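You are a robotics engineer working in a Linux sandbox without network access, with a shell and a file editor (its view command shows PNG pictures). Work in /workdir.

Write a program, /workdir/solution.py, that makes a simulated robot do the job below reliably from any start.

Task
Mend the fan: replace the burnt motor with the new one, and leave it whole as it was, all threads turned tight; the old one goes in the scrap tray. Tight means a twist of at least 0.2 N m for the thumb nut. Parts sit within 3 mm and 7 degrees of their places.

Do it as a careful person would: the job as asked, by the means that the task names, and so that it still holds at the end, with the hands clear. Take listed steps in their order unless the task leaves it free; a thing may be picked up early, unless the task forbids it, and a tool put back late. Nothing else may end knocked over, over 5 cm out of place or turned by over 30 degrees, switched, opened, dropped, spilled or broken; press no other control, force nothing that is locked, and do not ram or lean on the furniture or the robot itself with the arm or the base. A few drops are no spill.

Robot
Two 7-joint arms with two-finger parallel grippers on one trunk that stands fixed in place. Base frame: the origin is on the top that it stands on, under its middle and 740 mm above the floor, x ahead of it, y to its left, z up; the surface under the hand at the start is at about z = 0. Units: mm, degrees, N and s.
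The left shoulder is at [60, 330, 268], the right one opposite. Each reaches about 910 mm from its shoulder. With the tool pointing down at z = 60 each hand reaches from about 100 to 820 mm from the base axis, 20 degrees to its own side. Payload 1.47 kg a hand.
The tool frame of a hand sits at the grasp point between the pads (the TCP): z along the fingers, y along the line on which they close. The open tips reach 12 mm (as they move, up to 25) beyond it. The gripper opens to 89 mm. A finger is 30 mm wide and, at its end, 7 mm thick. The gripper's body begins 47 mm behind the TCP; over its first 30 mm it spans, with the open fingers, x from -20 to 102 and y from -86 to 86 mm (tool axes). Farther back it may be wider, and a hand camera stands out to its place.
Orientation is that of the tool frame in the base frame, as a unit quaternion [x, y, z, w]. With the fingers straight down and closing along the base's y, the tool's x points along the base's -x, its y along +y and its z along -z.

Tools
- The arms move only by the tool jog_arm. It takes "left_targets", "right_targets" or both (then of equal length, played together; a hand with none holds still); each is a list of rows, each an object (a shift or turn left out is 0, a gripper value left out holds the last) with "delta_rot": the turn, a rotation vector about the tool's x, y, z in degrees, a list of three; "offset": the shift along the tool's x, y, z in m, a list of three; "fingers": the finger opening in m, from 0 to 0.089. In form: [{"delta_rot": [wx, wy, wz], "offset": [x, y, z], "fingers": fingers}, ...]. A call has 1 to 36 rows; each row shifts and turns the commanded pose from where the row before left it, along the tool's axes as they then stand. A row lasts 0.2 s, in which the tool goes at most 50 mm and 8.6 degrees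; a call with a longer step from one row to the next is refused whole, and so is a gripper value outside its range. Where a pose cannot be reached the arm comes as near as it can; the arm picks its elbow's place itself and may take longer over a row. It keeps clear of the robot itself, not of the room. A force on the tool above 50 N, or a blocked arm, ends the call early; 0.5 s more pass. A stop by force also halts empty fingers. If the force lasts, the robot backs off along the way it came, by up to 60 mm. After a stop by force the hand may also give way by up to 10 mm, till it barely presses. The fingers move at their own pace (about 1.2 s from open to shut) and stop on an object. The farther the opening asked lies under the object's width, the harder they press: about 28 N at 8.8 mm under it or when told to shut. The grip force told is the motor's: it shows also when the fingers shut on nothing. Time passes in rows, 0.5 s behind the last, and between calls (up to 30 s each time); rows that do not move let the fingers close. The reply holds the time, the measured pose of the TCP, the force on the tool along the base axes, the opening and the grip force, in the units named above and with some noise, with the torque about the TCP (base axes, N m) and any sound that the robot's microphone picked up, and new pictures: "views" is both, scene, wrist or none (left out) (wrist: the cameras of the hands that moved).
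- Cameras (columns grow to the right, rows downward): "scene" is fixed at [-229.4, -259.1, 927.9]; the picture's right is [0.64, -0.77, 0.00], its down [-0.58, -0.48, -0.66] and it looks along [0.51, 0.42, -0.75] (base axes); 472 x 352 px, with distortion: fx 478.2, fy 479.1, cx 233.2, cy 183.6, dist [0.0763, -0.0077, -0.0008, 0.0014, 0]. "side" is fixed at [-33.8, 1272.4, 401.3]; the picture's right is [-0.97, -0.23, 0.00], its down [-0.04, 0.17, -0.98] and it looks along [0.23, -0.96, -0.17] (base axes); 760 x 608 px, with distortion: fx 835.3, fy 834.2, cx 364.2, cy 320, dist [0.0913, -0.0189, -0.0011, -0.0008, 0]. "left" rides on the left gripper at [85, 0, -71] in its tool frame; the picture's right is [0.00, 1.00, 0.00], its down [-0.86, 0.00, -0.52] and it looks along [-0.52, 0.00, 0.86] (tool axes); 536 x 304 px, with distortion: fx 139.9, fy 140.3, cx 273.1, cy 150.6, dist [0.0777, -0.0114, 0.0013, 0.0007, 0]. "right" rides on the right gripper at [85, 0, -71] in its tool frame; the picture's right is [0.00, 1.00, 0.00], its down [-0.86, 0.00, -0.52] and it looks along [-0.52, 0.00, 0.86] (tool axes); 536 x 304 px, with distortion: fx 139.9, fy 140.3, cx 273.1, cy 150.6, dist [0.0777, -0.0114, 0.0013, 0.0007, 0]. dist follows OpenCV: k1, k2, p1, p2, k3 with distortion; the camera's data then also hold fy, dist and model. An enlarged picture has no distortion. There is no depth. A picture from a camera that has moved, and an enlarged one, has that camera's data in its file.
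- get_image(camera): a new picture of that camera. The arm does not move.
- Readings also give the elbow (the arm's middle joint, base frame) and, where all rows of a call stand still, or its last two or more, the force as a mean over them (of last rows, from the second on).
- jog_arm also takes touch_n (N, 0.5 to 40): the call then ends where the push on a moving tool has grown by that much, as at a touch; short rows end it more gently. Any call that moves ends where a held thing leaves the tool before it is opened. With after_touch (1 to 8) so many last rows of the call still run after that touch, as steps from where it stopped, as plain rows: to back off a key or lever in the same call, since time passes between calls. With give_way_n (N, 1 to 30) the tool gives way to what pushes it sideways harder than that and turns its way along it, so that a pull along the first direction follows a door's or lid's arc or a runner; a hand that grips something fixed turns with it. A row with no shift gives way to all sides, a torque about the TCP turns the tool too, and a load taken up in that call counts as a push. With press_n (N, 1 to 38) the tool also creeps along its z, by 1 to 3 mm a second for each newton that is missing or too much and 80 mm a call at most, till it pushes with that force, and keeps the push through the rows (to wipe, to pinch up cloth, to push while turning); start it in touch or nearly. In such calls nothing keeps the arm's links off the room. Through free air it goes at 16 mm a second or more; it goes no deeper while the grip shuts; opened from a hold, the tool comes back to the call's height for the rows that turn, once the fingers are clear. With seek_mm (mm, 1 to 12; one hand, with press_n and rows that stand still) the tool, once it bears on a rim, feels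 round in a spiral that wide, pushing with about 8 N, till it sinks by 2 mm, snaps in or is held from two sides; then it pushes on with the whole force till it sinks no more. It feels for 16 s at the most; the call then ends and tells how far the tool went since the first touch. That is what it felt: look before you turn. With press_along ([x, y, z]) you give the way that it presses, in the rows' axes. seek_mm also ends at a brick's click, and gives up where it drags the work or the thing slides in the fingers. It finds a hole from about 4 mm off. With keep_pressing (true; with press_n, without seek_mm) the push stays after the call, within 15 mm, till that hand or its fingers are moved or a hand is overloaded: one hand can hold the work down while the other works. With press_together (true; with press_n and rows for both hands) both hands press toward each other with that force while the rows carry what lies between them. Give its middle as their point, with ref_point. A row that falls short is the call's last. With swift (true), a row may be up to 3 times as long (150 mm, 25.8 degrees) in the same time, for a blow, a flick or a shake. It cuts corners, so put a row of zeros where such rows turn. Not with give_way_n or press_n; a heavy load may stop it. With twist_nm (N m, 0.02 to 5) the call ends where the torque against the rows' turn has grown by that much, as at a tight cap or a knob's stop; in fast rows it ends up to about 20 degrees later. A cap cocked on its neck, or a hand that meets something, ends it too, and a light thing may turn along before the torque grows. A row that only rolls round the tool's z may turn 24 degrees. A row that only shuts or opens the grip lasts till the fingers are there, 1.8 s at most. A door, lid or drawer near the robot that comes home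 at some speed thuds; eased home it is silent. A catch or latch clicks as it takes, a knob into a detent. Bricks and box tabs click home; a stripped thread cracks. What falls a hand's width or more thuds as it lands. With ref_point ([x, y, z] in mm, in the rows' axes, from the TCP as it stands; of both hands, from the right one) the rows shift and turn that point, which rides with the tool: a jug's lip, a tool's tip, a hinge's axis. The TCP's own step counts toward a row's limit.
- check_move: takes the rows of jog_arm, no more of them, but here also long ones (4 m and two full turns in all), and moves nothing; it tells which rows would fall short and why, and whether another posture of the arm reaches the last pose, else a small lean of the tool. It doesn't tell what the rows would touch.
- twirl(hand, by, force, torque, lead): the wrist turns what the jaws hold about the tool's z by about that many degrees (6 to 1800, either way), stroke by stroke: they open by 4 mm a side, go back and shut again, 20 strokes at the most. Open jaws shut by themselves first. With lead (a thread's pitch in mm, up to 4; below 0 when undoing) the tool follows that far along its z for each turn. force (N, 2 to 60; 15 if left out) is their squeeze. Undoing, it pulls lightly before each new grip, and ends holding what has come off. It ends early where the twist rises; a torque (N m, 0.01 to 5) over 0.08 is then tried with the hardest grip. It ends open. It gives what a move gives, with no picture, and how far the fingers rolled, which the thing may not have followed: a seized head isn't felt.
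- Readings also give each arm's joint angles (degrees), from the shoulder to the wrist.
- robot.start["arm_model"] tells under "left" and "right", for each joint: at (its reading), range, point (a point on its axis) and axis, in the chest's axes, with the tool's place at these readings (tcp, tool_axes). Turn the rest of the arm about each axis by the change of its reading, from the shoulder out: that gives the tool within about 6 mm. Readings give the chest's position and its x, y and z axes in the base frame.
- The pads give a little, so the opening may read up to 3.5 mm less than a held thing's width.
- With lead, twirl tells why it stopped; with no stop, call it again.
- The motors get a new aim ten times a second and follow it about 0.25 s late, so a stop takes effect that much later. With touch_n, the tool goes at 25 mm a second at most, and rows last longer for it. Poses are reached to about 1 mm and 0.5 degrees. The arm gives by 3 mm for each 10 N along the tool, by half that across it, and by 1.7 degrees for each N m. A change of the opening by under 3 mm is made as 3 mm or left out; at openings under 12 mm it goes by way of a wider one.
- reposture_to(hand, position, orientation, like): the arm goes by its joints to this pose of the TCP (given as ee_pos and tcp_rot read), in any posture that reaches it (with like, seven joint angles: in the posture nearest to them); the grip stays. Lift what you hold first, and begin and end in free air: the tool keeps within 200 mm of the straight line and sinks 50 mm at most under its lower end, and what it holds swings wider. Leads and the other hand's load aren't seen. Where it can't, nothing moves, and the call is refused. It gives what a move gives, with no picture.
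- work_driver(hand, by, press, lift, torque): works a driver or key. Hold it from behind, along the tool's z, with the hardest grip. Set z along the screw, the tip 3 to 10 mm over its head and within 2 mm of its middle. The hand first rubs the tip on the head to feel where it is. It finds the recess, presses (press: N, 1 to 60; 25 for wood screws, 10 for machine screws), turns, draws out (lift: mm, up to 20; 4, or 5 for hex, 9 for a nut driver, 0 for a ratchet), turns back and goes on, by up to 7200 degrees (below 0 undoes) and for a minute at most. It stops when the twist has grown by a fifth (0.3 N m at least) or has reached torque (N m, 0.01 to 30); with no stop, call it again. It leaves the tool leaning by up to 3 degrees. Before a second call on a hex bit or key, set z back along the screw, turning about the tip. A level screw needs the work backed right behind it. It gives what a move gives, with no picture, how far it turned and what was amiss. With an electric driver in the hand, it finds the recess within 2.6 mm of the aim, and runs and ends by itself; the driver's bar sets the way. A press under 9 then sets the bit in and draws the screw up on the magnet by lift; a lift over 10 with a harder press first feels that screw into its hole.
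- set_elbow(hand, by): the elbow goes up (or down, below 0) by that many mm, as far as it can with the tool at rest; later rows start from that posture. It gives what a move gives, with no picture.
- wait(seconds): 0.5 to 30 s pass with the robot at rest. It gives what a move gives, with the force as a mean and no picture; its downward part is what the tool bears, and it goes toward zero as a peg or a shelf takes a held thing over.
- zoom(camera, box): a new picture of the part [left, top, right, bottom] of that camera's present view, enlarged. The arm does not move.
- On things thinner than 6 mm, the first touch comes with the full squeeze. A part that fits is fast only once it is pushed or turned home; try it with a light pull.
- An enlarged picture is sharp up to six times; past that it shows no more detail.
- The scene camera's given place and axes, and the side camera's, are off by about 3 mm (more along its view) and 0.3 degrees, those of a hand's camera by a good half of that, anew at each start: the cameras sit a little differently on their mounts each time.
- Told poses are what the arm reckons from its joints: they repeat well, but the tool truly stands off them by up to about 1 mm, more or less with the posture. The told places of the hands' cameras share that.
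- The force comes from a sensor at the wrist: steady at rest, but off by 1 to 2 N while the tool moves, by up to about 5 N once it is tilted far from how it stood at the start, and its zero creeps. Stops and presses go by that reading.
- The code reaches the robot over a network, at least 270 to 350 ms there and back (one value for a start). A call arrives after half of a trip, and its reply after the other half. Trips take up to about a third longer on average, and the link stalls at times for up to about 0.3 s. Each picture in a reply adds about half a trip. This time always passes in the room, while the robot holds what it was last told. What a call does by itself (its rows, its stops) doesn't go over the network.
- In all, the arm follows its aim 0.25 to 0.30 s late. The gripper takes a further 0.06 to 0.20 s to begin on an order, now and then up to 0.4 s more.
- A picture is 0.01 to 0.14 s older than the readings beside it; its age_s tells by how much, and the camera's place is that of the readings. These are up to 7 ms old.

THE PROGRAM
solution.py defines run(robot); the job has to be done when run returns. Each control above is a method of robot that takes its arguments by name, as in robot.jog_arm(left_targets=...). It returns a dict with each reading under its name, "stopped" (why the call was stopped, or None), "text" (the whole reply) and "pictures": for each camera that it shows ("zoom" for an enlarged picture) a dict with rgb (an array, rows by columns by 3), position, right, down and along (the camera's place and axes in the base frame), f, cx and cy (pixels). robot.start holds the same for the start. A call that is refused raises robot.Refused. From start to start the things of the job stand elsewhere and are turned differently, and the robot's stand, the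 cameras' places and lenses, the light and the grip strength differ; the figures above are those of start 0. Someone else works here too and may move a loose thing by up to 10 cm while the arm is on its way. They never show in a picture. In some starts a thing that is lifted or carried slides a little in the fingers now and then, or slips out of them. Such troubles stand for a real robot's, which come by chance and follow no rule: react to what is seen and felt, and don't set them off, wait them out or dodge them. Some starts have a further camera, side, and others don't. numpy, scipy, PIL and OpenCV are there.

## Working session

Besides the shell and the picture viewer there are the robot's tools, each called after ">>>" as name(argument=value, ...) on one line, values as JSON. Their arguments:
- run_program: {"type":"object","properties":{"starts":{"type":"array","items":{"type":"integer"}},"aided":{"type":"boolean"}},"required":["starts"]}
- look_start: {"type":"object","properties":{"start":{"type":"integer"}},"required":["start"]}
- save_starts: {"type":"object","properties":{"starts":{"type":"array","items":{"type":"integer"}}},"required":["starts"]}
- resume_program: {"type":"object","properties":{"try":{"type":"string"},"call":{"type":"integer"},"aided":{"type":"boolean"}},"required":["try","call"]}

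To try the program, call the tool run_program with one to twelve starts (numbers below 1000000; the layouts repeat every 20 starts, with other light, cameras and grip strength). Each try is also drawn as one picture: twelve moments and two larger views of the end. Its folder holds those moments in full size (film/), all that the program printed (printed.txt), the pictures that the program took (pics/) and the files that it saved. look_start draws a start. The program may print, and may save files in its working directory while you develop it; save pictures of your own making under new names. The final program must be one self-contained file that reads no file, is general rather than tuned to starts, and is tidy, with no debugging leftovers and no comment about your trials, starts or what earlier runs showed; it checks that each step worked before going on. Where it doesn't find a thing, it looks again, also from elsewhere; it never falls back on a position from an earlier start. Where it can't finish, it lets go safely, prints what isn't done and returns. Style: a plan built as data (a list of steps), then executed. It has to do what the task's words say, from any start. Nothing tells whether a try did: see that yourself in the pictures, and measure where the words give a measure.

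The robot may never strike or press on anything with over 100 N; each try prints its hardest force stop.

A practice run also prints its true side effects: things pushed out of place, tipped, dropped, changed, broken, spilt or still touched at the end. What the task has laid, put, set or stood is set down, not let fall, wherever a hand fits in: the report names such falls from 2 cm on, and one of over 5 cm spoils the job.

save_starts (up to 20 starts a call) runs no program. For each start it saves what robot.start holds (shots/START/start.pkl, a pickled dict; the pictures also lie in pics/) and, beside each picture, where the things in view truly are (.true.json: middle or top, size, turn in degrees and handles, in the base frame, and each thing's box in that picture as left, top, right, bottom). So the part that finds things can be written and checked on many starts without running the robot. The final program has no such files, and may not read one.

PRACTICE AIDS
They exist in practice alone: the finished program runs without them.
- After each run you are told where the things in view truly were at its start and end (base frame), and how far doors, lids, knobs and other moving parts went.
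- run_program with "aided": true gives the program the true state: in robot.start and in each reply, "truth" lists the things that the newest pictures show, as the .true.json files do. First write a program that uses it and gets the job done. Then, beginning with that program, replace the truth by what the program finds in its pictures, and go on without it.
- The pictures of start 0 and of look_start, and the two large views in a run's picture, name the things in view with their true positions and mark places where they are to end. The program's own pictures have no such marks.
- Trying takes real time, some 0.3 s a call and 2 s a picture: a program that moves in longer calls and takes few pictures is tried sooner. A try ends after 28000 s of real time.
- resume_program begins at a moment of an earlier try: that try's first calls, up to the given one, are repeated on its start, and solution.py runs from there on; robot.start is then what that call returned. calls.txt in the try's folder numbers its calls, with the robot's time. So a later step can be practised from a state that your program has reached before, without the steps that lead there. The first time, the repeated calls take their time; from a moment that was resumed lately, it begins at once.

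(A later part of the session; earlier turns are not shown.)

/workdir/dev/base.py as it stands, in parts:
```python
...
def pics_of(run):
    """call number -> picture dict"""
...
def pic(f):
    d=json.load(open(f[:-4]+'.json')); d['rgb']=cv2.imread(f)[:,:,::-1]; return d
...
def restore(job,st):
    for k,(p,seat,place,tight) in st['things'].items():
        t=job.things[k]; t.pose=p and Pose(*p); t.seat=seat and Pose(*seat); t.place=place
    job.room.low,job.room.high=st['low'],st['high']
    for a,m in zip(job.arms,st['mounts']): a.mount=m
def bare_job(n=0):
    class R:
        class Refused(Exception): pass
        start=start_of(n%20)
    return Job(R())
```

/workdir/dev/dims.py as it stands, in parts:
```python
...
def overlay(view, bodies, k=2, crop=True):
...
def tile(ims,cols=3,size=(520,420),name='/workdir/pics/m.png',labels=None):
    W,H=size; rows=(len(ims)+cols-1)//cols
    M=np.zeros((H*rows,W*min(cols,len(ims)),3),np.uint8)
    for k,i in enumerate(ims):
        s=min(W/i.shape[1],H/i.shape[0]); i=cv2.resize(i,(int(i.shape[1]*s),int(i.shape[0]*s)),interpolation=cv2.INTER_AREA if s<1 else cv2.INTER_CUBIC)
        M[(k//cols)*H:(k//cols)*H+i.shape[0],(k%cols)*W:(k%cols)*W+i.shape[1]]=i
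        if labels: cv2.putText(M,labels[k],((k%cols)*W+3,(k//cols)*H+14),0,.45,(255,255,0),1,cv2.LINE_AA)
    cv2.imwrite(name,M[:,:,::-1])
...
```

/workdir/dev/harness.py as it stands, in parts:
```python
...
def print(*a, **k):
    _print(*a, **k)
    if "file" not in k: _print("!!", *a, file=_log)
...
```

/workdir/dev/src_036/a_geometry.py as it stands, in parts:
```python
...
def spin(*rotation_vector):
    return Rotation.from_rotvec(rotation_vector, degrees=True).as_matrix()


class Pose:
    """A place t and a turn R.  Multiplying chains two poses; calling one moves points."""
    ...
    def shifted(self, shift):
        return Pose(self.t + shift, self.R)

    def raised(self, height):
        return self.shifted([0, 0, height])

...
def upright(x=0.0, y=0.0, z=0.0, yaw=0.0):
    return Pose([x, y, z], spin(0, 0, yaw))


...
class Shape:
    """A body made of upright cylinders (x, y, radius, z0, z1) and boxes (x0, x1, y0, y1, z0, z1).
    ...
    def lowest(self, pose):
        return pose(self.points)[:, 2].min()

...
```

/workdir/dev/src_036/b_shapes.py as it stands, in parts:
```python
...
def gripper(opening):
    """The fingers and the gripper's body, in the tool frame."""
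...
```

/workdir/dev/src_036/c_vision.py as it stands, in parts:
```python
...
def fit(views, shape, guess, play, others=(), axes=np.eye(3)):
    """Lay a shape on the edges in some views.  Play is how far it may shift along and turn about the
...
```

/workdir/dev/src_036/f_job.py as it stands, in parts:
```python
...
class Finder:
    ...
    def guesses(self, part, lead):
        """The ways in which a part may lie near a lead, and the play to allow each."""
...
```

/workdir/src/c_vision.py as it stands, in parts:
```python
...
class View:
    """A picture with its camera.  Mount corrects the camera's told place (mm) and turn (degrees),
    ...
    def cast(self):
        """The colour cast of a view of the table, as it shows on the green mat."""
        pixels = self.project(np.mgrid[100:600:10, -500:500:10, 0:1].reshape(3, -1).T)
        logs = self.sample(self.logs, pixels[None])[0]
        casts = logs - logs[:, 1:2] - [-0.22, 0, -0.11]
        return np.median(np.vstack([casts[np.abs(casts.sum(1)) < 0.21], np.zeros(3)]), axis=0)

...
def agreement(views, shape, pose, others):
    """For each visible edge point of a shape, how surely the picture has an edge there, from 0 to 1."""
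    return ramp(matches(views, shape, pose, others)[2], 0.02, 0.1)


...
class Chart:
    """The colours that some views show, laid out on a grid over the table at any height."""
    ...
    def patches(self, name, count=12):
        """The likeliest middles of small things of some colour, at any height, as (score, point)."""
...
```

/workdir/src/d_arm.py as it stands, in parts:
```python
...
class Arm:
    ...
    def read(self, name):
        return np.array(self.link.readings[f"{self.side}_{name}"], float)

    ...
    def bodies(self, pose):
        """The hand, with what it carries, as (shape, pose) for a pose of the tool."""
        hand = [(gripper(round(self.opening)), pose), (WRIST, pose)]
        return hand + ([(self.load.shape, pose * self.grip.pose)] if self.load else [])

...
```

```bash
cd /workdir; cat > dev/hb.py <<'E'
# hunt benchmark: python dev/hb.py [filter...]
exec(open('/workdir/dev/base.py').read())
cv2.setNumThreads(1)
TN={"bridge": "motor bridge", "first nut": "thumb nut", "second nut": "thumb nut", "wheel": "fan wheel", "guard": "fan guard"}
def cases(pattern='03[4-9]_*'):
    for f in sorted(glob.glob(f'/workdir/runs/{pattern}/rounds.pkl')):
        run=f.split('/')[-2]; P=None; seen=[]
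        for k,r in enumerate(pickle.load(open(f,'rb'))):
            if r['margin']>=170 or len(r['views'])<2: continue
            ts=[t for T in r['truth'] for t in T.get(TN.get(r['part'],r['part']),[])]
            t=min(ts,key=lambda t:np.linalg.norm(t['centre'][:2]-r['point'][:2]),default=None)
            d=np.linalg.norm(t['centre'][:2]-r['point'][:2]) if t else 999
            key=(r['part'],*np.round(r['point']/15))
            if key in seen: continue
            seen.append(key)
            yield run,k,r,t,d
_P={}
def load(run,r):
    if run not in _P: _P[run]=pics_of(run)
    job=bare_job(int(run.split('start')[1])); restore(job,r['state'])
    vs=[]
    for x in r['views']:
        f=_P[run][x['n']]; p=pic(f)
        side=min(('left','right'),key=lambda s:abs(json.load(open(f'/workdir/runs/{run}/pics/000_{s}.json'))['f']*0))
        v=View(p,fingers=[(gripper(x['opening']),Pose(*x['tool']))],cast=View(pic(f'/workdir/runs/{run}/pics/000_{side}.png')).cast()); v.camera=Pose(*x['camera']); v.eye=v.camera.t; vs.append(v)
    return job,job.things[r['part']],vs
if __name__=='__main__':
    for run,k,r,t,d in cases(): print(run,k,r['part'],r['point'],t and (t['centre'],t['tilt']),round(d))
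E
python dev/hb.py 2>&1 | awk '{print}' | cut -c1-140 | head -190
```

```text
034_start0 1 new motor [323.57 282.36  41.1 ] ([320.0, 281.0, 41.0], 0) 4
034_start0 3 grommet [ 363.74 -178.77    6.  ] ([366.0, -184.0, 7.0], 0) 6
034_start0 5 bridge [365.87 -32.8    6.25] ([365.0, -33.0, 6.0], 0) 1
034_start10 1 wheel [221.51  21.17  14.7 ] ([181.0, 61.0, 86.0], 0) 57
034_start10 3 first nut [ 301.22 -103.55    6.  ] ([299.0, -104.0, 9.0], 0) 2
034_start11 1 first nut [179.5  129.55  48.  ] ([180.0, 114.0, 60.0], 0) 16
034_start11 2 first nut [179.5   93.55  78.  ] ([180.0, 114.0, 60.0], 0) 20
034_start11 3 first nut [182.  10.  72.] ([180.0, 6.0, 66.0], 0) 4
034_start11 5 second nut [168.63 111.8   72.  ] ([171.0, 112.0, 66.0], 0) 2
034_start17 1 grommet [ 220.16 -192.48   90.  ] ([180.0, 8.0, 45.0], 0) 204
034_start17 2 grommet [176.16  -6.48  42.  ] ([180.0, 8.0, 45.0], 0) 15
034_start17 4 burnt motor [124.82 160.81  41.1 ] ([123.0, 168.0, 43.0], 10) 7
034_start17 6 burnt motor [ 97.12 166.97  41.1 ] ([92.0, 173.0, 43.0], 8) 8
034_start17 8 grommet [176.06   7.57  18.  ] ([110.0, 141.0, 7.0], 0) 149
034_start17 11 grommet [111.19 123.54  42.  ] ([110.0, 141.0, 7.0], 0) 18
034_start17 12 grommet [ 497. -230.   36.] ([110.0, 141.0, 7.0], 0) 536
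034_start17 13 grommet [ 494. -248.   72.] ([110.0, 141.0, 7.0], 0) 547
034_start17 14 grommet [557. 661.  12.] ([110.0, 141.0, 7.0], 0) 686
034_start17 15 grommet [ 494. -344.   18.] ([110.0, 141.0, 7.0], 0) 619
034_start17 18 grommet [131. 661.  18.] ([110.0, 141.0, 7.0], 0) 520
034_start17 19 grommet [338. 661.  18.] ([110.0, 141.0, 7.0], 0) 568
034_start17 32 grommet [117.19 163.54  60.  ] ([110.0, 141.0, 7.0], 0) 24
034_start17 35 grommet [ 417.47 -132.89   90.  ] ([110.0, 141.0, 7.0], 0) 412
034_start17 36 grommet [ 319.47 -332.89   66.  ] ([110.0, 141.0, 7.0], 0) 518
034_start17 38 grommet [ 494. -245.   78.] ([110.0, 141.0, 7.0], 0) 544
034_start17 52 grommet [575. 661.   6.] ([110.0, 141.0, 7.0], 0) 698
034_start19 1 wheel [221.12  -5.43  14.7 ] ([181.0, -43.0, 86.0], 0) 55
034_start19 3 first nut [-19.58 -70.95   6.  ] ([-18.0, -74.0, 11.0], 49) 3
034_start19 5 first nut [-15.55 -73.5   12.  ] ([-18.0, -74.0, 11.0], 49) 2
034_start2 1 first nut [201.87 -19.55  42.  ] ([180.0, -43.0, 66.0], 0) 32
034_start3 1 bridge [162.53  26.67   6.25] ([179.0, -39.0, 46.0], 0) 68
034_start3 2 bridge [178.53 -39.33  84.36] ([179.0, -39.0, 46.0], 0) 1
034_start3 4 first nut [ 275.44 -183.2    12.  ] ([277.0, -182.0, 9.0], 0) 2
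034_start3 6 wheel [ 173.64 -225.39   14.7 ] ([174.0, -227.0, 16.0], 0) 2
034_start5 1 second nut [ 446. -248.   12.] ([446.0, -248.0, 9.0], 0) 0
034_start5 3 grommet [212.71 -39.9   90.  ] ([181.0, 160.0, 45.0], 0) 202
034_start5 4 grommet [202.71 166.1   66.  ] ([181.0, 160.0, 45.0], 0) 23
034_start5 6 grommet [ 361.41 -168.97    6.  ] ([509.0, -249.0, 7.0], 0) 168
034_start5 7 grommet [ 505.41 -172.97   90.  ] ([509.0, -249.0, 7.0], 0) 76
034_start5 8 grommet [ 506. -146.   78.] ([509.0, -249.0, 7.0], 0) 103
034_start5 10 grommet [ 509. -248.    6.] ([509.0, -249.0, 7.0], 0) 1
034_start5 18 grommet [ 501.56 -179.     96.  ] ([509.0, -249.0, 7.0], 0) 70
034_start5 19 grommet [ 170. -251.    6.] ([509.0, -249.0, 7.0], 0) 339
034_start5 26 grommet [ 194. -260.   36.] ([509.0, -249.0, 7.0], 0) 315
034_start5 27 grommet [ 509. -242.   12.] ([509.0, -249.0, 7.0], 0) 7
034_start5 30 grommet [ 367.73 -207.15  108.  ] ([509.0, -249.0, 7.0], 0) 147
034_start5 37 grommet [ 491. -179.    6.] ([509.0, -249.0, 7.0], 0) 72
034_start5 42 grommet [ 509.72 -171.06   90.  ] ([509.0, -249.0, 7.0], 0) 78
034_start7 1 second nut [298.43 -46.23  12.  ] ([300.0, -43.0, 9.0], 0) 4
034_start7 5 bridge [ 434.68 -382.4     6.25] ([433.0, -383.0, 6.0], 0) 2
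034_start7 7 burnt motor [40.12 19.41 41.1 ] ([193.0, 62.0, 47.0], 0) 159
034_start7 8 burnt motor [193.39  61.91  46.2 ] ([193.0, 62.0, 47.0], 0) 0
034_start7 10 new motor [268.31 243.21  41.1 ] ([270.0, 242.0, 41.0], 0) 2
034_start7 12 grommet [179.81 194.36   6.  ] ([173.0, 192.0, 7.0], 0) 7
034_start7 14 first nut [312.6  114.07  12.  ] ([314.0, 113.0, 9.0], 0) 2
034_start7 16 wheel [ 193.92 -116.59   14.7 ] ([193.0, -120.0, 16.0], 0) 4
034_start9 1 second nut [322.52  -5.87  24.  ] ([320.0, -14.0, 9.0], 0) 9
034_start9 2 second nut [324.52  12.13  60.  ] ([320.0, -14.0, 9.0], 0) 27
034_start9 3 second nut [131.  85.  12.] ([180.0, 119.0, 66.0], 0) 60
034_start9 4 second nut [335.  19.  42.] ([320.0, -14.0, 9.0], 0) 36
034_start9 7 second nut [332. -26.  36.] ([320.0, -14.0, 9.0], 0) 17
034_start9 9 second nut [182. 127.  72.] ([180.0, 119.0, 66.0], 0) 8
036_start1 1 new motor [293.88 370.47  41.1 ] ([296.0, 353.0, 37.0], 55) 18
036_start1 2 new motor [192.8  308.38  40.21] ([296.0, 353.0, 37.0], 55) 112
036_start1 3 new motor [284.24 362.5   41.1 ] ([296.0, 353.0, 37.0], 55) 15
036_start1 6 new motor [-41.29 -86.79  41.1 ] ([296.0, 353.0, 37.0], 55) 554
036_start1 25 new motor [291.32 373.59  41.1 ] ([296.0, 353.0, 37.0], 55) 21
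036_start10 1 burnt motor [41.21 20.91 41.1 ] ([222.0, 66.0, 47.0], 0) 186
036_start10 2 burnt motor [193.85  60.8   46.13] ([222.0, 66.0, 47.0], 0) 29
036_start10 4 burnt motor [287.09 536.74  41.1 ] ([288.0, 535.0, 41.0], 0) 2
036_start10 6 first nut [320.1  -70.39  66.  ] ([300.0, -83.0, 9.0], 0) 24
036_start10 7 first nut [288.1  -62.39  66.  ] ([300.0, -83.0, 9.0], 0) 24
036_start10 8 first nut [320. -47.  42.] ([300.0, -83.0, 9.0], 0) 41
036_start10 9 first nut [ 317. -107.   48.] ([300.0, -83.0, 9.0], 0) 29
036_start10 10 first nut [311. -68.  24.] ([300.0, -83.0, 9.0], 0) 19
036_start10 14 first nut [308. -68.  18.] ([300.0, -83.0, 9.0], 0) 17
036_start10 17 first nut [ 308. -104.   36.] ([300.0, -83.0, 9.0], 0) 22
036_start10 25 first nut [ 299. -104.   36.] ([300.0, -83.0, 9.0], 0) 21
036_start10 35 first nut [308. -65.  24.] ([300.0, -83.0, 9.0], 0) 20
036_start10 133 first nut [288.1  -60.39  72.  ] ([300.0, -83.0, 9.0], 0) 26
036_start11 1 first nut [167.88  88.69  84.  ] ([180.0, 115.0, 60.0], 0) 29
036_start11 2 first nut [185.88 128.69  42.  ] ([180.0, 115.0, 60.0], 0) 15
036_start11 3 first nut [182.  10.  72.] ([180.0, 7.0, 66.0], 0) 4
036_start11 5 second nut [177.57 117.18  72.  ] ([179.0, 115.0, 66.0], 0) 3
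036_start11 7 bridge [189.93  -1.95   6.25] ([177.0, 62.0, 46.0], 0) 65
036_start11 8 bridge [175.93  62.05  84.36] ([177.0, 62.0, 46.0], 0) 1
036_start11 10 new motor [304.91  -9.85  41.1 ] ([308.0, -11.0, 41.0], 0) 3
036_start11 12 first nut [220.22 -15.3   18.  ] ([222.0, -15.0, 15.0], 0) 2
036_start11 14 first nut [301. -80.  18.] ([301.0, -80.0, 9.0], 0) 0
036_start13 1 new motor [252.37 324.9   41.1 ] ([279.0, 327.0, 16.0], 111) 27
036_start13 2 new motor [213.55 357.36  40.14] ([279.0, 327.0, 16.0], 111) 72
036_start13 6 new motor [254.24 320.5   41.1 ] ([279.0, 327.0, 16.0], 111) 26
036_start13 11 new motor [ -36.9  -247.03   41.1 ] ([279.0, 327.0, 16.0], 111) 655
036_start13 35 new motor [  -1.11 -341.39   41.1 ] ([279.0, 327.0, 16.0], 111) 725
036_start13 55 new motor [262.7  317.91  41.1 ] ([279.0, 327.0, 16.0], 111) 19
036_start13 71 new motor [  10.39 -331.77   41.1 ] ([279.0, 327.0, 16.0], 111) 711
036_start18 1 wheel [222.77 -32.92  14.7 ] ([180.0, 8.0, 86.0], 0) 59
036_start18 3 new motor [ 60.02 212.5   41.1 ] ([59.0, 213.0, 41.0], 0) 1
036_start2 1 first nut [185.01 -89.25  66.  ] ([208.0, -66.0, 15.0], 180) 33
036_start2 2 first nut [205.01 -21.25  48.  ] ([208.0, -66.0, 15.0], 180) 45
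036_start2 3 first nut [209. -65.  12.] ([208.0, -66.0, 15.0], 180) 1
036_start2 7 first nut [206.16 -67.97  12.  ] ([208.0, -66.0, 15.0], 180) 3
036_start2 11 first nut [ 310.96 -507.06   12.  ] ([313.0, -507.0, 12.0], 90) 2
036_start2 12 first nut [ 328.96 -507.06   66.  ] ([313.0, -507.0, 12.0], 90) 16
036_start2 14 first nut [152.  40.  24.] ([180.0, 65.0, 60.0], 0) 38
036_start2 15 first nut [ 311. -509.    6.] ([313.0, -507.0, 12.0], 90) 3
036_start2 16 first nut [ 308. -527.    6.] ([313.0, -507.0, 12.0], 90) 21
036_start2 24 first nut [155.  58.  30.] ([180.0, 65.0, 60.0], 0) 26
036_start2 35 first nut [ 317. -491.   24.] ([313.0, -507.0, 12.0], 90) 16
036_start2 39 first nut [167.  82.  48.] ([180.0, 65.0, 60.0], 0) 21
036_start26 1 bridge [ 309.16 -161.4     6.25] ([307.0, -161.0, 6.0], 0) 2
036_start35 1 second nut [196.83 206.39  18.  ] ([200.0, 208.0, 9.0], 0) 4
036_start35 3 second nut [322.  62.  18.] ([323.0, 64.0, 9.0], 0) 2
036_start9 1 second nut [225.95 211.    12.  ] ([225.0, 208.0, 12.0], 90) 3
036_start9 3 second nut [320. -77.  12.] ([319.0, -78.0, 9.0], 0) 1
036_start9 5 bridge [195.23 257.6    6.25] None 999
036_start9 7 first nut [159.9   29.76  66.  ] ([156.0, 25.0, 66.0], 0) 6
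036_start9 9 first nut [320.  28.  18.] ([320.0, 27.0, 9.0], 0) 1
036_start9 11 first nut [155.84  52.14  72.  ] ([149.0, 58.0, 66.0], 0) 9
036_start9 17 first nut [339.  26.  18.] ([340.0, 27.0, 9.0], 0) 1
036_start9 21 first nut [362.  28.  18.] ([362.0, 27.0, 9.0], 0) 1
```

```bash
cd /workdir; cat > /tmp/a.py <<'E'
exec(open('/workdir/dev/hb.py').read().split("if __name__")[0])
ims=[];lab=[]
for run,k,r,t,d in cases('036_start[29]'):
    if (run[-1],k) not in (('2',11),('2',15),('9',1)): continue
    job,part,vs=load(run,r); F=job.finder; shape=part.shape; covers=job.room.bodies(F.leaflet)
    res=[]
    for guess,play in F.guesses(part,Pose(r['point']-shape.middle)):
        pose,score=fit(vs,shape,guess,play,covers); a=agreement(vs,shape,pose,covers); res.append(((a-0.58).sum(),score,len(a),pose,guess))
    res.sort(key=first,reverse=True)
    print(run,k,[v.grain for v in vs],[v.rgb.shape for v in vs])
    for x in res[:4]: print('  ',np.round(x[:3],2),x[3](shape.middle),round(x[3].lean),round(x[3].heading),round(x[4].lean),round(x[4].heading))
    for v in vs: ims.append(overlay(v,[(shape,res[0][3])],3))
tile(ims,cols=3,size=(420,360))
E
python /tmp/a.py
```

```text
036_start2 11 [0.04, 0.04] [(306, 536, 3), (306, 536, 3)]
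   [-11.1    0.53 206.  ] [ 311.4  -507.19    9.03] 19 -161 22 -140
   [-13.2    0.52 234.  ] [ 312.34 -506.35    8.32] 48 -136 47 -140
   [-13.5    0.51 204.  ] [ 311.39 -507.21    8.86] 18 -166 22 -160
   [-14.13   0.51 214.  ] [ 309.03 -507.28    9.16] 26 -25 22 -20
036_start2 15 [0.04, 0.04] [(306, 536, 3), (306, 536, 3)]
   [ -6.18   0.55 233.  ] [ 312.25 -505.96    9.51] 48 -141 47 -140
   [-15.17   0.51 211.  ] [ 309.03 -507.18    9.29] 25 -26 22 -40
   [-15.42   0.51 212.  ] [ 309.12 -507.06    9.16] 24 -30 22 -60
   [-15.59   0.51 209.  ] [ 308.89 -507.3     9.43] 25 -19 22 0
036_start9 1 [0.04, 0.04] [(306, 536, 3), (306, 536, 3)]
   [ 32.68   0.7  283.  ] [225.28 209.25  11.57] 91 40 90 40
   [-19.11   0.51 283.  ] [230.39 213.25  11.73] 90 -140 90 -140
   [-28.09   0.46 229.  ] [227.68 209.34   9.43] 47 62 47 60
   [-29.58   0.44 219.  ] [226.5  211.11   9.78] 45 13 47 20
```

View /workdir/pics/m.png

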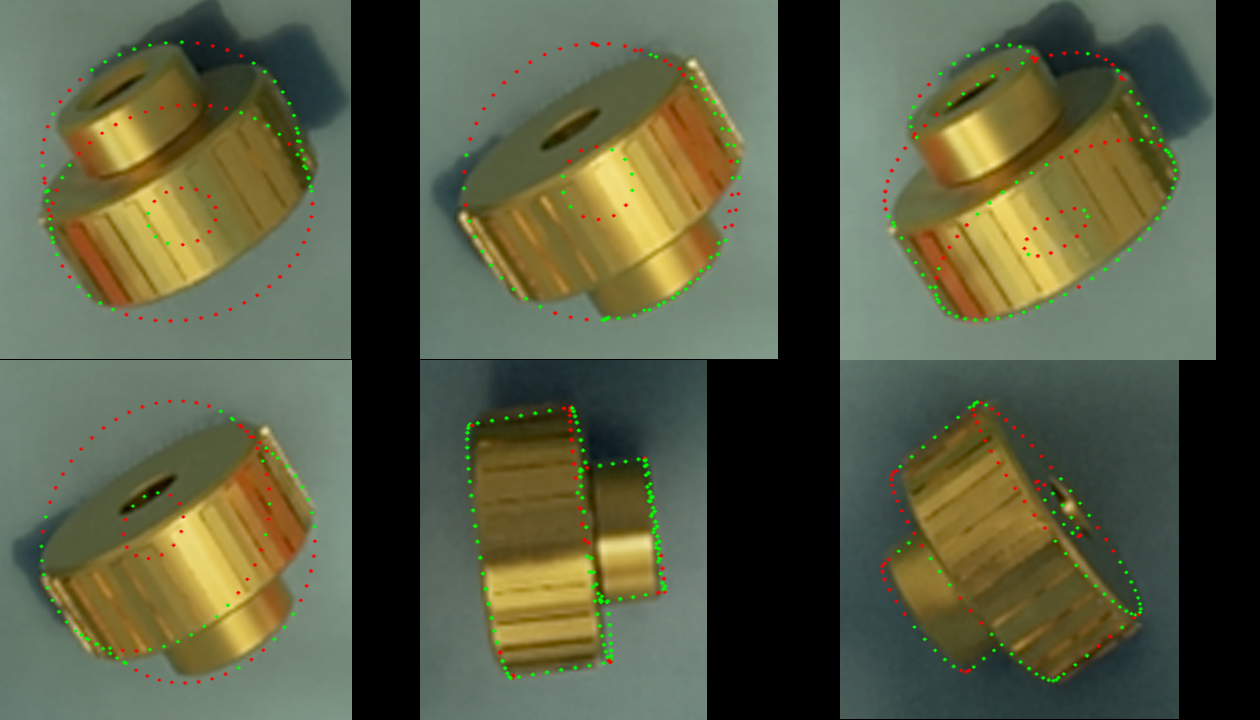

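```bash
cd /workdir; cat > /tmp/a.py <<'E'
exec(open('/workdir/dev/hb.py').read().split("if __name__")[0])
from scipy.spatial import ConvexHull
M=Shape(cylinders=[(0, 0, 10.7, 24.8, 30.9), (0, 0, 7, 30.9, 38.4), (0, 0, 1.96, 38.4, 81.2),(0,0,7,0,8.8)],boxes=[(-21.5, 42, -23, 23, 8.8, 24.8), (23.9, 48.5, -15.7, 15.7, 1, 35.1)],spacing=2.5)
ims=[]
for run,k,r,t,d in cases('036_start1*'):
    if (run[4:],k) not in (('start1',1),('start1',3),('start13',1)): continue
    job,part,vs=load(run,r); covers=job.room.bodies(job.finder.leaflet)
    pt=Chart(vs,r['point'][:2]-80,r['point'][:2]+80,2).patches('blue',2); print(pt)
    res=[]; t0=time.time()
    for lean in (55,-55,111,-111):
        for yaw in range(0,360,24):
            g=upright(yaw=yaw)*Pose(R=spin(lean,0,0)); g=g.shifted(pt[0][1]-g([36,0,18])); g=g.raised(-M.lowest(g))
            pose,score=fit(vs,M,g,[10,10,3,10,10,13],covers); res.append((score,pose,lean))
    res.sort(key=first,reverse=True); print(time.time()-t0)
    for s,p,l in res[:4]: print(run,round(s,2),l,round(p.lean),p.t,p([14,0,41]),p([36,0,18]),'low',round(M.lowest(p),1),'down in part',-p.R[2])
    for v in vs: ims.append(overlay(v,[(M,res[0][1])],5))
tile(ims,cols=3,size=(520,440))
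for com in ([14,0,19],[11,0,21],[18,0,18]):
  h=ConvexHull(M.points,qhull_options='QJ'); out=set()
  for s,e in zip(h.simplices,h.equations):
    A=np.c_[M.points[s].T,]; c=np.array(com,float); q=c-(e[:3]@c+e[3])*e[:3]
    w=np.linalg.lstsq(np.r_[A,np.ones((1,3))],np.r_[q,1],rcond=None)[0]
    if w.min()>-1e-3: out.add((round(np.degrees(np.arccos(-e[2]))),round(np.degrees(np.arctan2(e[1],e[0]))),round(-(e[:3]@c+e[3]))))
  print(com,sorted(out))
E
python /tmp/a.py
```

```text
[(0.4783322281837463, array([267.88, 376.47,  36.  ])), (0.41583212327957153, array([271.88, 358.47,   6.  ]))]
14.721233129501343
036_start1 0.86 -55 55 [309.43 387.61  12.8 ] [295.09 354.34  36.55] [273.28 373.28  23.19] low -0.9 down in part [ 0.    0.81 -0.58]
036_start1 0.85 -55 55 [309.42 387.62  12.79] [295.11 354.34  36.55] [273.28 373.25  23.17] low -0.9 down in part [ 0.    0.81 -0.58]
036_start1 0.82 111 120 [309.39 357.95  32.7 ] [295.22 393.4   12.2 ] [273.32 373.5   23.93] low -9.7 down in part [-0.01 -0.86  0.5 ]
036_start1 0.8 111 120 [309.65 358.01  32.59] [295.14 393.35  12.17] [273.43 373.41  24.17] low -10.0 down in part [-0.02 -0.86  0.5 ]
[(0.5260390529632568, array([270.24, 368.5 ,  48.  ])), (0.47330971670150757, array([268.24, 386.5 ,   6.  ]))]
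14.457945585250854
036_start1 0.73 -55 55 [310.34 385.66  15.08] [296.2  352.22  38.72] [274.28 371.34  25.8 ] low 1.0 down in part [-0.01  0.82 -0.57]
036_start1 0.72 -55 53 [310.85 385.74  12.06] [296.18 353.37  36.84] [274.56 372.16  22.96] low -1.0 down in part [-0.   0.8 -0.6]
036_start1 0.53 111 104 [310.15 350.57  27.46] [296.77 390.48  17.23] [274.44 368.29  21.88] low -2.3 down in part [ 0.04 -0.97  0.24]
036_start1 0.49 111 105 [311.28 363.44  27.54] [297.16 402.86  16.41] [275.27 380.22  21.02] low -3.2 down in part [ 0.05 -0.97  0.25]
[(0.5015688781738281, array([260.37, 302.9 ,  24.  ])), (0.4194438734054565, array([242.37, 310.9 ,  42.  ]))]
14.92866325378418
036_start13 0.79 -111 111 [251.7  353.65  28.67] [280.35 324.32  14.68] [251.81 313.68  23.94] low -2.7 down in part [-0.05  0.93  0.36]
036_start13 0.78 -111 110 [252.18 353.43  29.74] [280.86 324.14  15.71] [251.73 313.72  23.2 ] low -0.8 down in part [0.01 0.94 0.34]
036_start13 0.53 111 96 [291.08 336.01  22.36] [248.73 342.82  16.22] [258.85 312.64  16.44] low -7.7 down in part [ 0.11 -0.99  0.11]
036_start13 0.46 111 106 [280.95 341.07  25.91] [239.   340.21  15.12] [252.85 312.48  22.32] low -3.8 down in part [-0.04 -0.96  0.28]
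[14, 0, 19] [(1, 0, 19), (9, 0, 23), (17, 0, 28), (72, 0, 38), (83, 0, 36), (88, 90, 23), (88, 180, 36), (90, -90, 23), (90, -36, 37), (90, 0, 35), (90, 9, 36), (90, 10, 37), (90, 55, 35), (90, 90, 23), (90, 180, 36), (91, 90, 23), (94, -90, 23), (100, 90, 24), (104, 0, 37), (109, -180, 35), (111, -90, 24), (111, 90, 24), (136, 0, 36)]
[11, 0, 21] [(1, 0, 21), (9, 0, 26), (14, 90, 23), (17, 0, 30), (32, 180, 28), (47, -90, 25), (47, 90, 25), (72, 0, 42), (83, 0, 40), (88, 180, 33), (90, -90, 23), (90, -36, 40), (90, -27, 41), (90, 0, 38), (90, 10, 40), (90, 90, 23), (90, 180, 33), (91, 90, 23), (94, -90, 23), (100, 90, 23), (104, 0, 40), (109, -180, 32), (111, -90, 23), (111, 90, 23), (136, 0, 36)]
[18, 0, 18] [(1, 0, 18), (9, 0, 22), (17, 0, 25), (19, 90, 21), (47, -90, 23), (72, 0, 34), (83, 0, 32), (88, 90, 23), (88, 180, 40), (90, -90, 23), (90, -42, 33), (90, -36, 34), (90, 0, 31), (90, 9, 33), (90, 42, 33), (90, 55, 33), (90, 90, 23), (90, 180, 40), (91, 90, 23), (94, -90, 23), (100, 90, 24), (104, 0, 34), (109, -180, 40), (111, -90, 24), (111, 90, 24), (116, -154, 44), (136, 0, 34)]
```

View /workdir/pics/m.png

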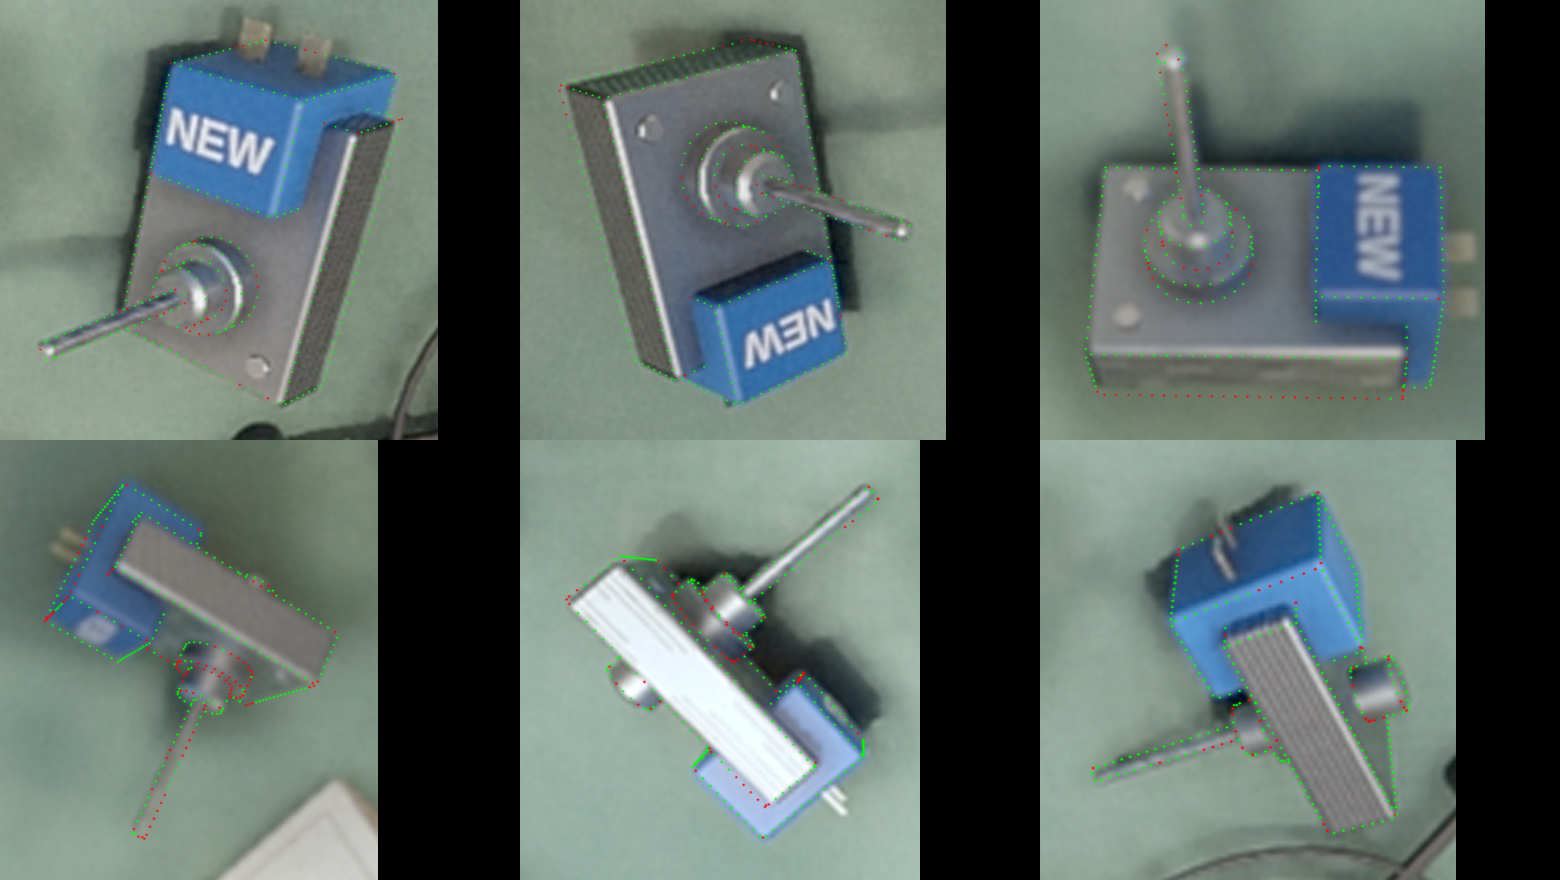

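```bash
cd /workdir; cat dev/xlib.py dev/exp.sh dev/x7.py dev/mkdrops.py dev/sub.py; cat dev/dryall.sh; wc -l dev/dry.py; ls runs/036_start13 runs/036_start9
```

```text
def helpers(robot, job, a, names):
    def truth(tag=""):
        r = robot.zoom(camera=a.side, box=[150, 20, 400, 280])
        _print("   ", tag, [(t["name"][:9], t["centre"], t["yaw"], t["tilt"], t["foot_top_z"][0]) for t in r["truth"] if t["name"] in names])
        return {t["name"]: t for t in r["truth"]}
    def show(tag, r): _print(tag, a.pose.t, "F", a.force, "Tz", round(a.read("ft_torque")[2], 3), "w", a.opening, "j7", a.joints[6].round(), (r["stopped"] or "")[:90], [l[:150] for l in r["text"].split("\n") if "heard" in l or "rolled" in l or "went" in l or "sank" in l])
    def turn(angle, step, **k):
        n = int(round(abs(angle) / step)); d = angle / n
        return a.jog([{"delta_rot": [0, 0, d], "offset": [0, 0, d / 360 / 1000]}] * n + [{}, {}], **k)
    return truth, show, turn
#!/bin/bash
# usage: exp.sh FILE  -> solution.py = sources + arm model + FILE
cd /workdir
cat src/[a-f]_*.py > solution.py
python - >> solution.py <<'PY'
import pickle
s=pickle.load(open('/workdir/shots/0/start.pkl','rb'))
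import json,numpy as np
print("false = False; _MODEL =", json.dumps(s['arm_model'],default=lambda a:np.asarray(a).tolist()))
print("_LENS =", json.dumps({k:{n:np.asarray(v).tolist() for n,v in s['pictures'][k].items() if n!='rgb'} for k in ('left','right')}))
print("_TOOLS =", json.dumps({k:[np.asarray(s[k+'_ee_pos']).tolist(),np.asarray(s[k+'_tcp_rot']).tolist()] for k in ('left','right')}))
print('''
def resumed_job(robot):
    r = robot.wait(seconds=0.5)
    robot.start.update({k: v for k, v in r.items() if k != "pictures"}); robot.start["arm_model"] = _MODEL
    robot.start["pictures"] = {k: robot.get_image(camera=k)["pictures"][k] for k in ("left", "right")}
    return Job(robot)
''')
PY
cat dev/harness.py $1 >> solution.py
python -c "compile(open('solution.py').read(),'s','exec')"
def run(robot):
    job = resumed_job(robot); _S["job"] = job; L, a = job.arms
    def show(tag): _print(tag, a.pose.t, "F", a.force, "Tz", round(a.twist, 3), "w", a.opening)
    def truth(tag):
        r = robot.zoom(camera=a.side, box=[150, 20, 400, 280])
        _print("   ", tag, [(t["name"][:9], t["centre"], t["yaw"], t["tilt"], t["foot_top_z"][0]) for t in r["truth"] if t["name"] in ("thumb nut", "fan frame")])
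    truth("start")
    base = a.aim
    a.move(base.raised(6)); a.set_fingers(0); show("grip")
    for k in range(1, 9):
        a.move(a.aim.raised(0.5), step=0.5); show(f"pull {k*0.5}")
        if a.force[2] < -9: break
    truth("after pull")
    a.move(base.raised(6)); a.set_fingers(37); a.move(base)
    for fwd in (20, 60, 150):
        a.move(base * upright(yaw=-80), turn=22); a.set_fingers(0)
        a.move(a.aim * upright(yaw=fwd), turn=6); show(f"fwd {fwd}"); truth("fwd")
        a.set_fingers(37); a.move(base * upright(yaw=88), turn=22); a.set_fingers(0)
        felt = a.move(base * upright(yaw=-88), turn=5, twist=0.12); show(f"back felt {felt} rolled {base.turn_to(a.aim)[2]-88:.0f}"); truth("back")
        a.set_fingers(37); a.move(base, turn=22)
        if not felt: break
    a.move(base.raised(6)); a.set_fingers(0)
    _print("lift felt", a.move(a.aim.raised(14), step=1, touch=4)); truth("end")
"""Practice only: append to solution.py a table of deliberate let-gos, to exercise the recovery code."""
import pickle,sys,numpy as np
N1,N2='first nut','second nut'
STEP={'guard':('take_off','snap_on'),'wheel':('take_off','put_in'),N1:('unscrew','screw_on'),N2:('unscrew','screw_on'),'bridge':('take_off','put_in'),'grommet':('take_off','put_in'),'burnt motor':('scrap',),'new motor':(0,'put_in')}
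T=eval(open(sys.argv[1]).read())
tab=[(np.array(pickle.load(open(f'/workdir/shots/{n}/start.pkl','rb'))['left_ee_pos']).tolist(),{(p,STEP[p][k]):(h,0,0) for p,k,h in d}) for n,d in T.items()]
open('/workdir/solution.py','a').write(f"\n_TAB = {tab!r}\ndef DROPS(job): return next((dict(d) for p, d in _TAB if np.linalg.norm(job.arms[0].pose.t - p) < 2), {{}})\n")
def sub(f,a,b,n=1):
    f='/workdir/'+(f if '/' in f else __import__('glob').glob('/workdir/src/'+f+'_*.py')[0][9:])
    s=open(f).read(); assert s.count(a)==n,(f,a,s.count(a)); open(f,'w').write(s.replace(a,b))
(timeout 1500 python dev/dry.py 0 1 2 3 4 5 6 7 8 9 > /tmp/a.txt 2>&1 &  timeout 1500 python dev/dry.py 10 11 12 13 14 15 16 17 18 19 > /tmp/b.txt 2>&1; wait); cat /tmp/a.txt /tmp/b.txt | uniq -c
99 dev/dry.py
runs/036_start13:
calls.txt
film
film.png
fits.pkl
log.txt
pics
printed.txt
rounds.pkl
solution.py
state_0010.pkl
state_0028.pkl
state_0068.pkl
state_0072.pkl
state_0094.pkl
state_0097.pkl
state_0179.pkl
state_0265.pkl
state_0287.pkl
state_0309.pkl
state_0335.pkl
state_1049.pkl

runs/036_start9:
calls.txt
film
film.png
fits.pkl
log.txt
pics
printed.txt
rounds.pkl
solution.py
state_0010.pkl
state_0028.pkl
state_0068.pkl
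state_0072.pkl
state_0094.pkl
state_0097.pkl
state_0179.pkl
state_0297.pkl
state_0319.pkl
state_0340.pkl
state_0366.pkl
state_0394.pkl
state_0421.pkl
state_0478.pkl
state_0810.pkl
```

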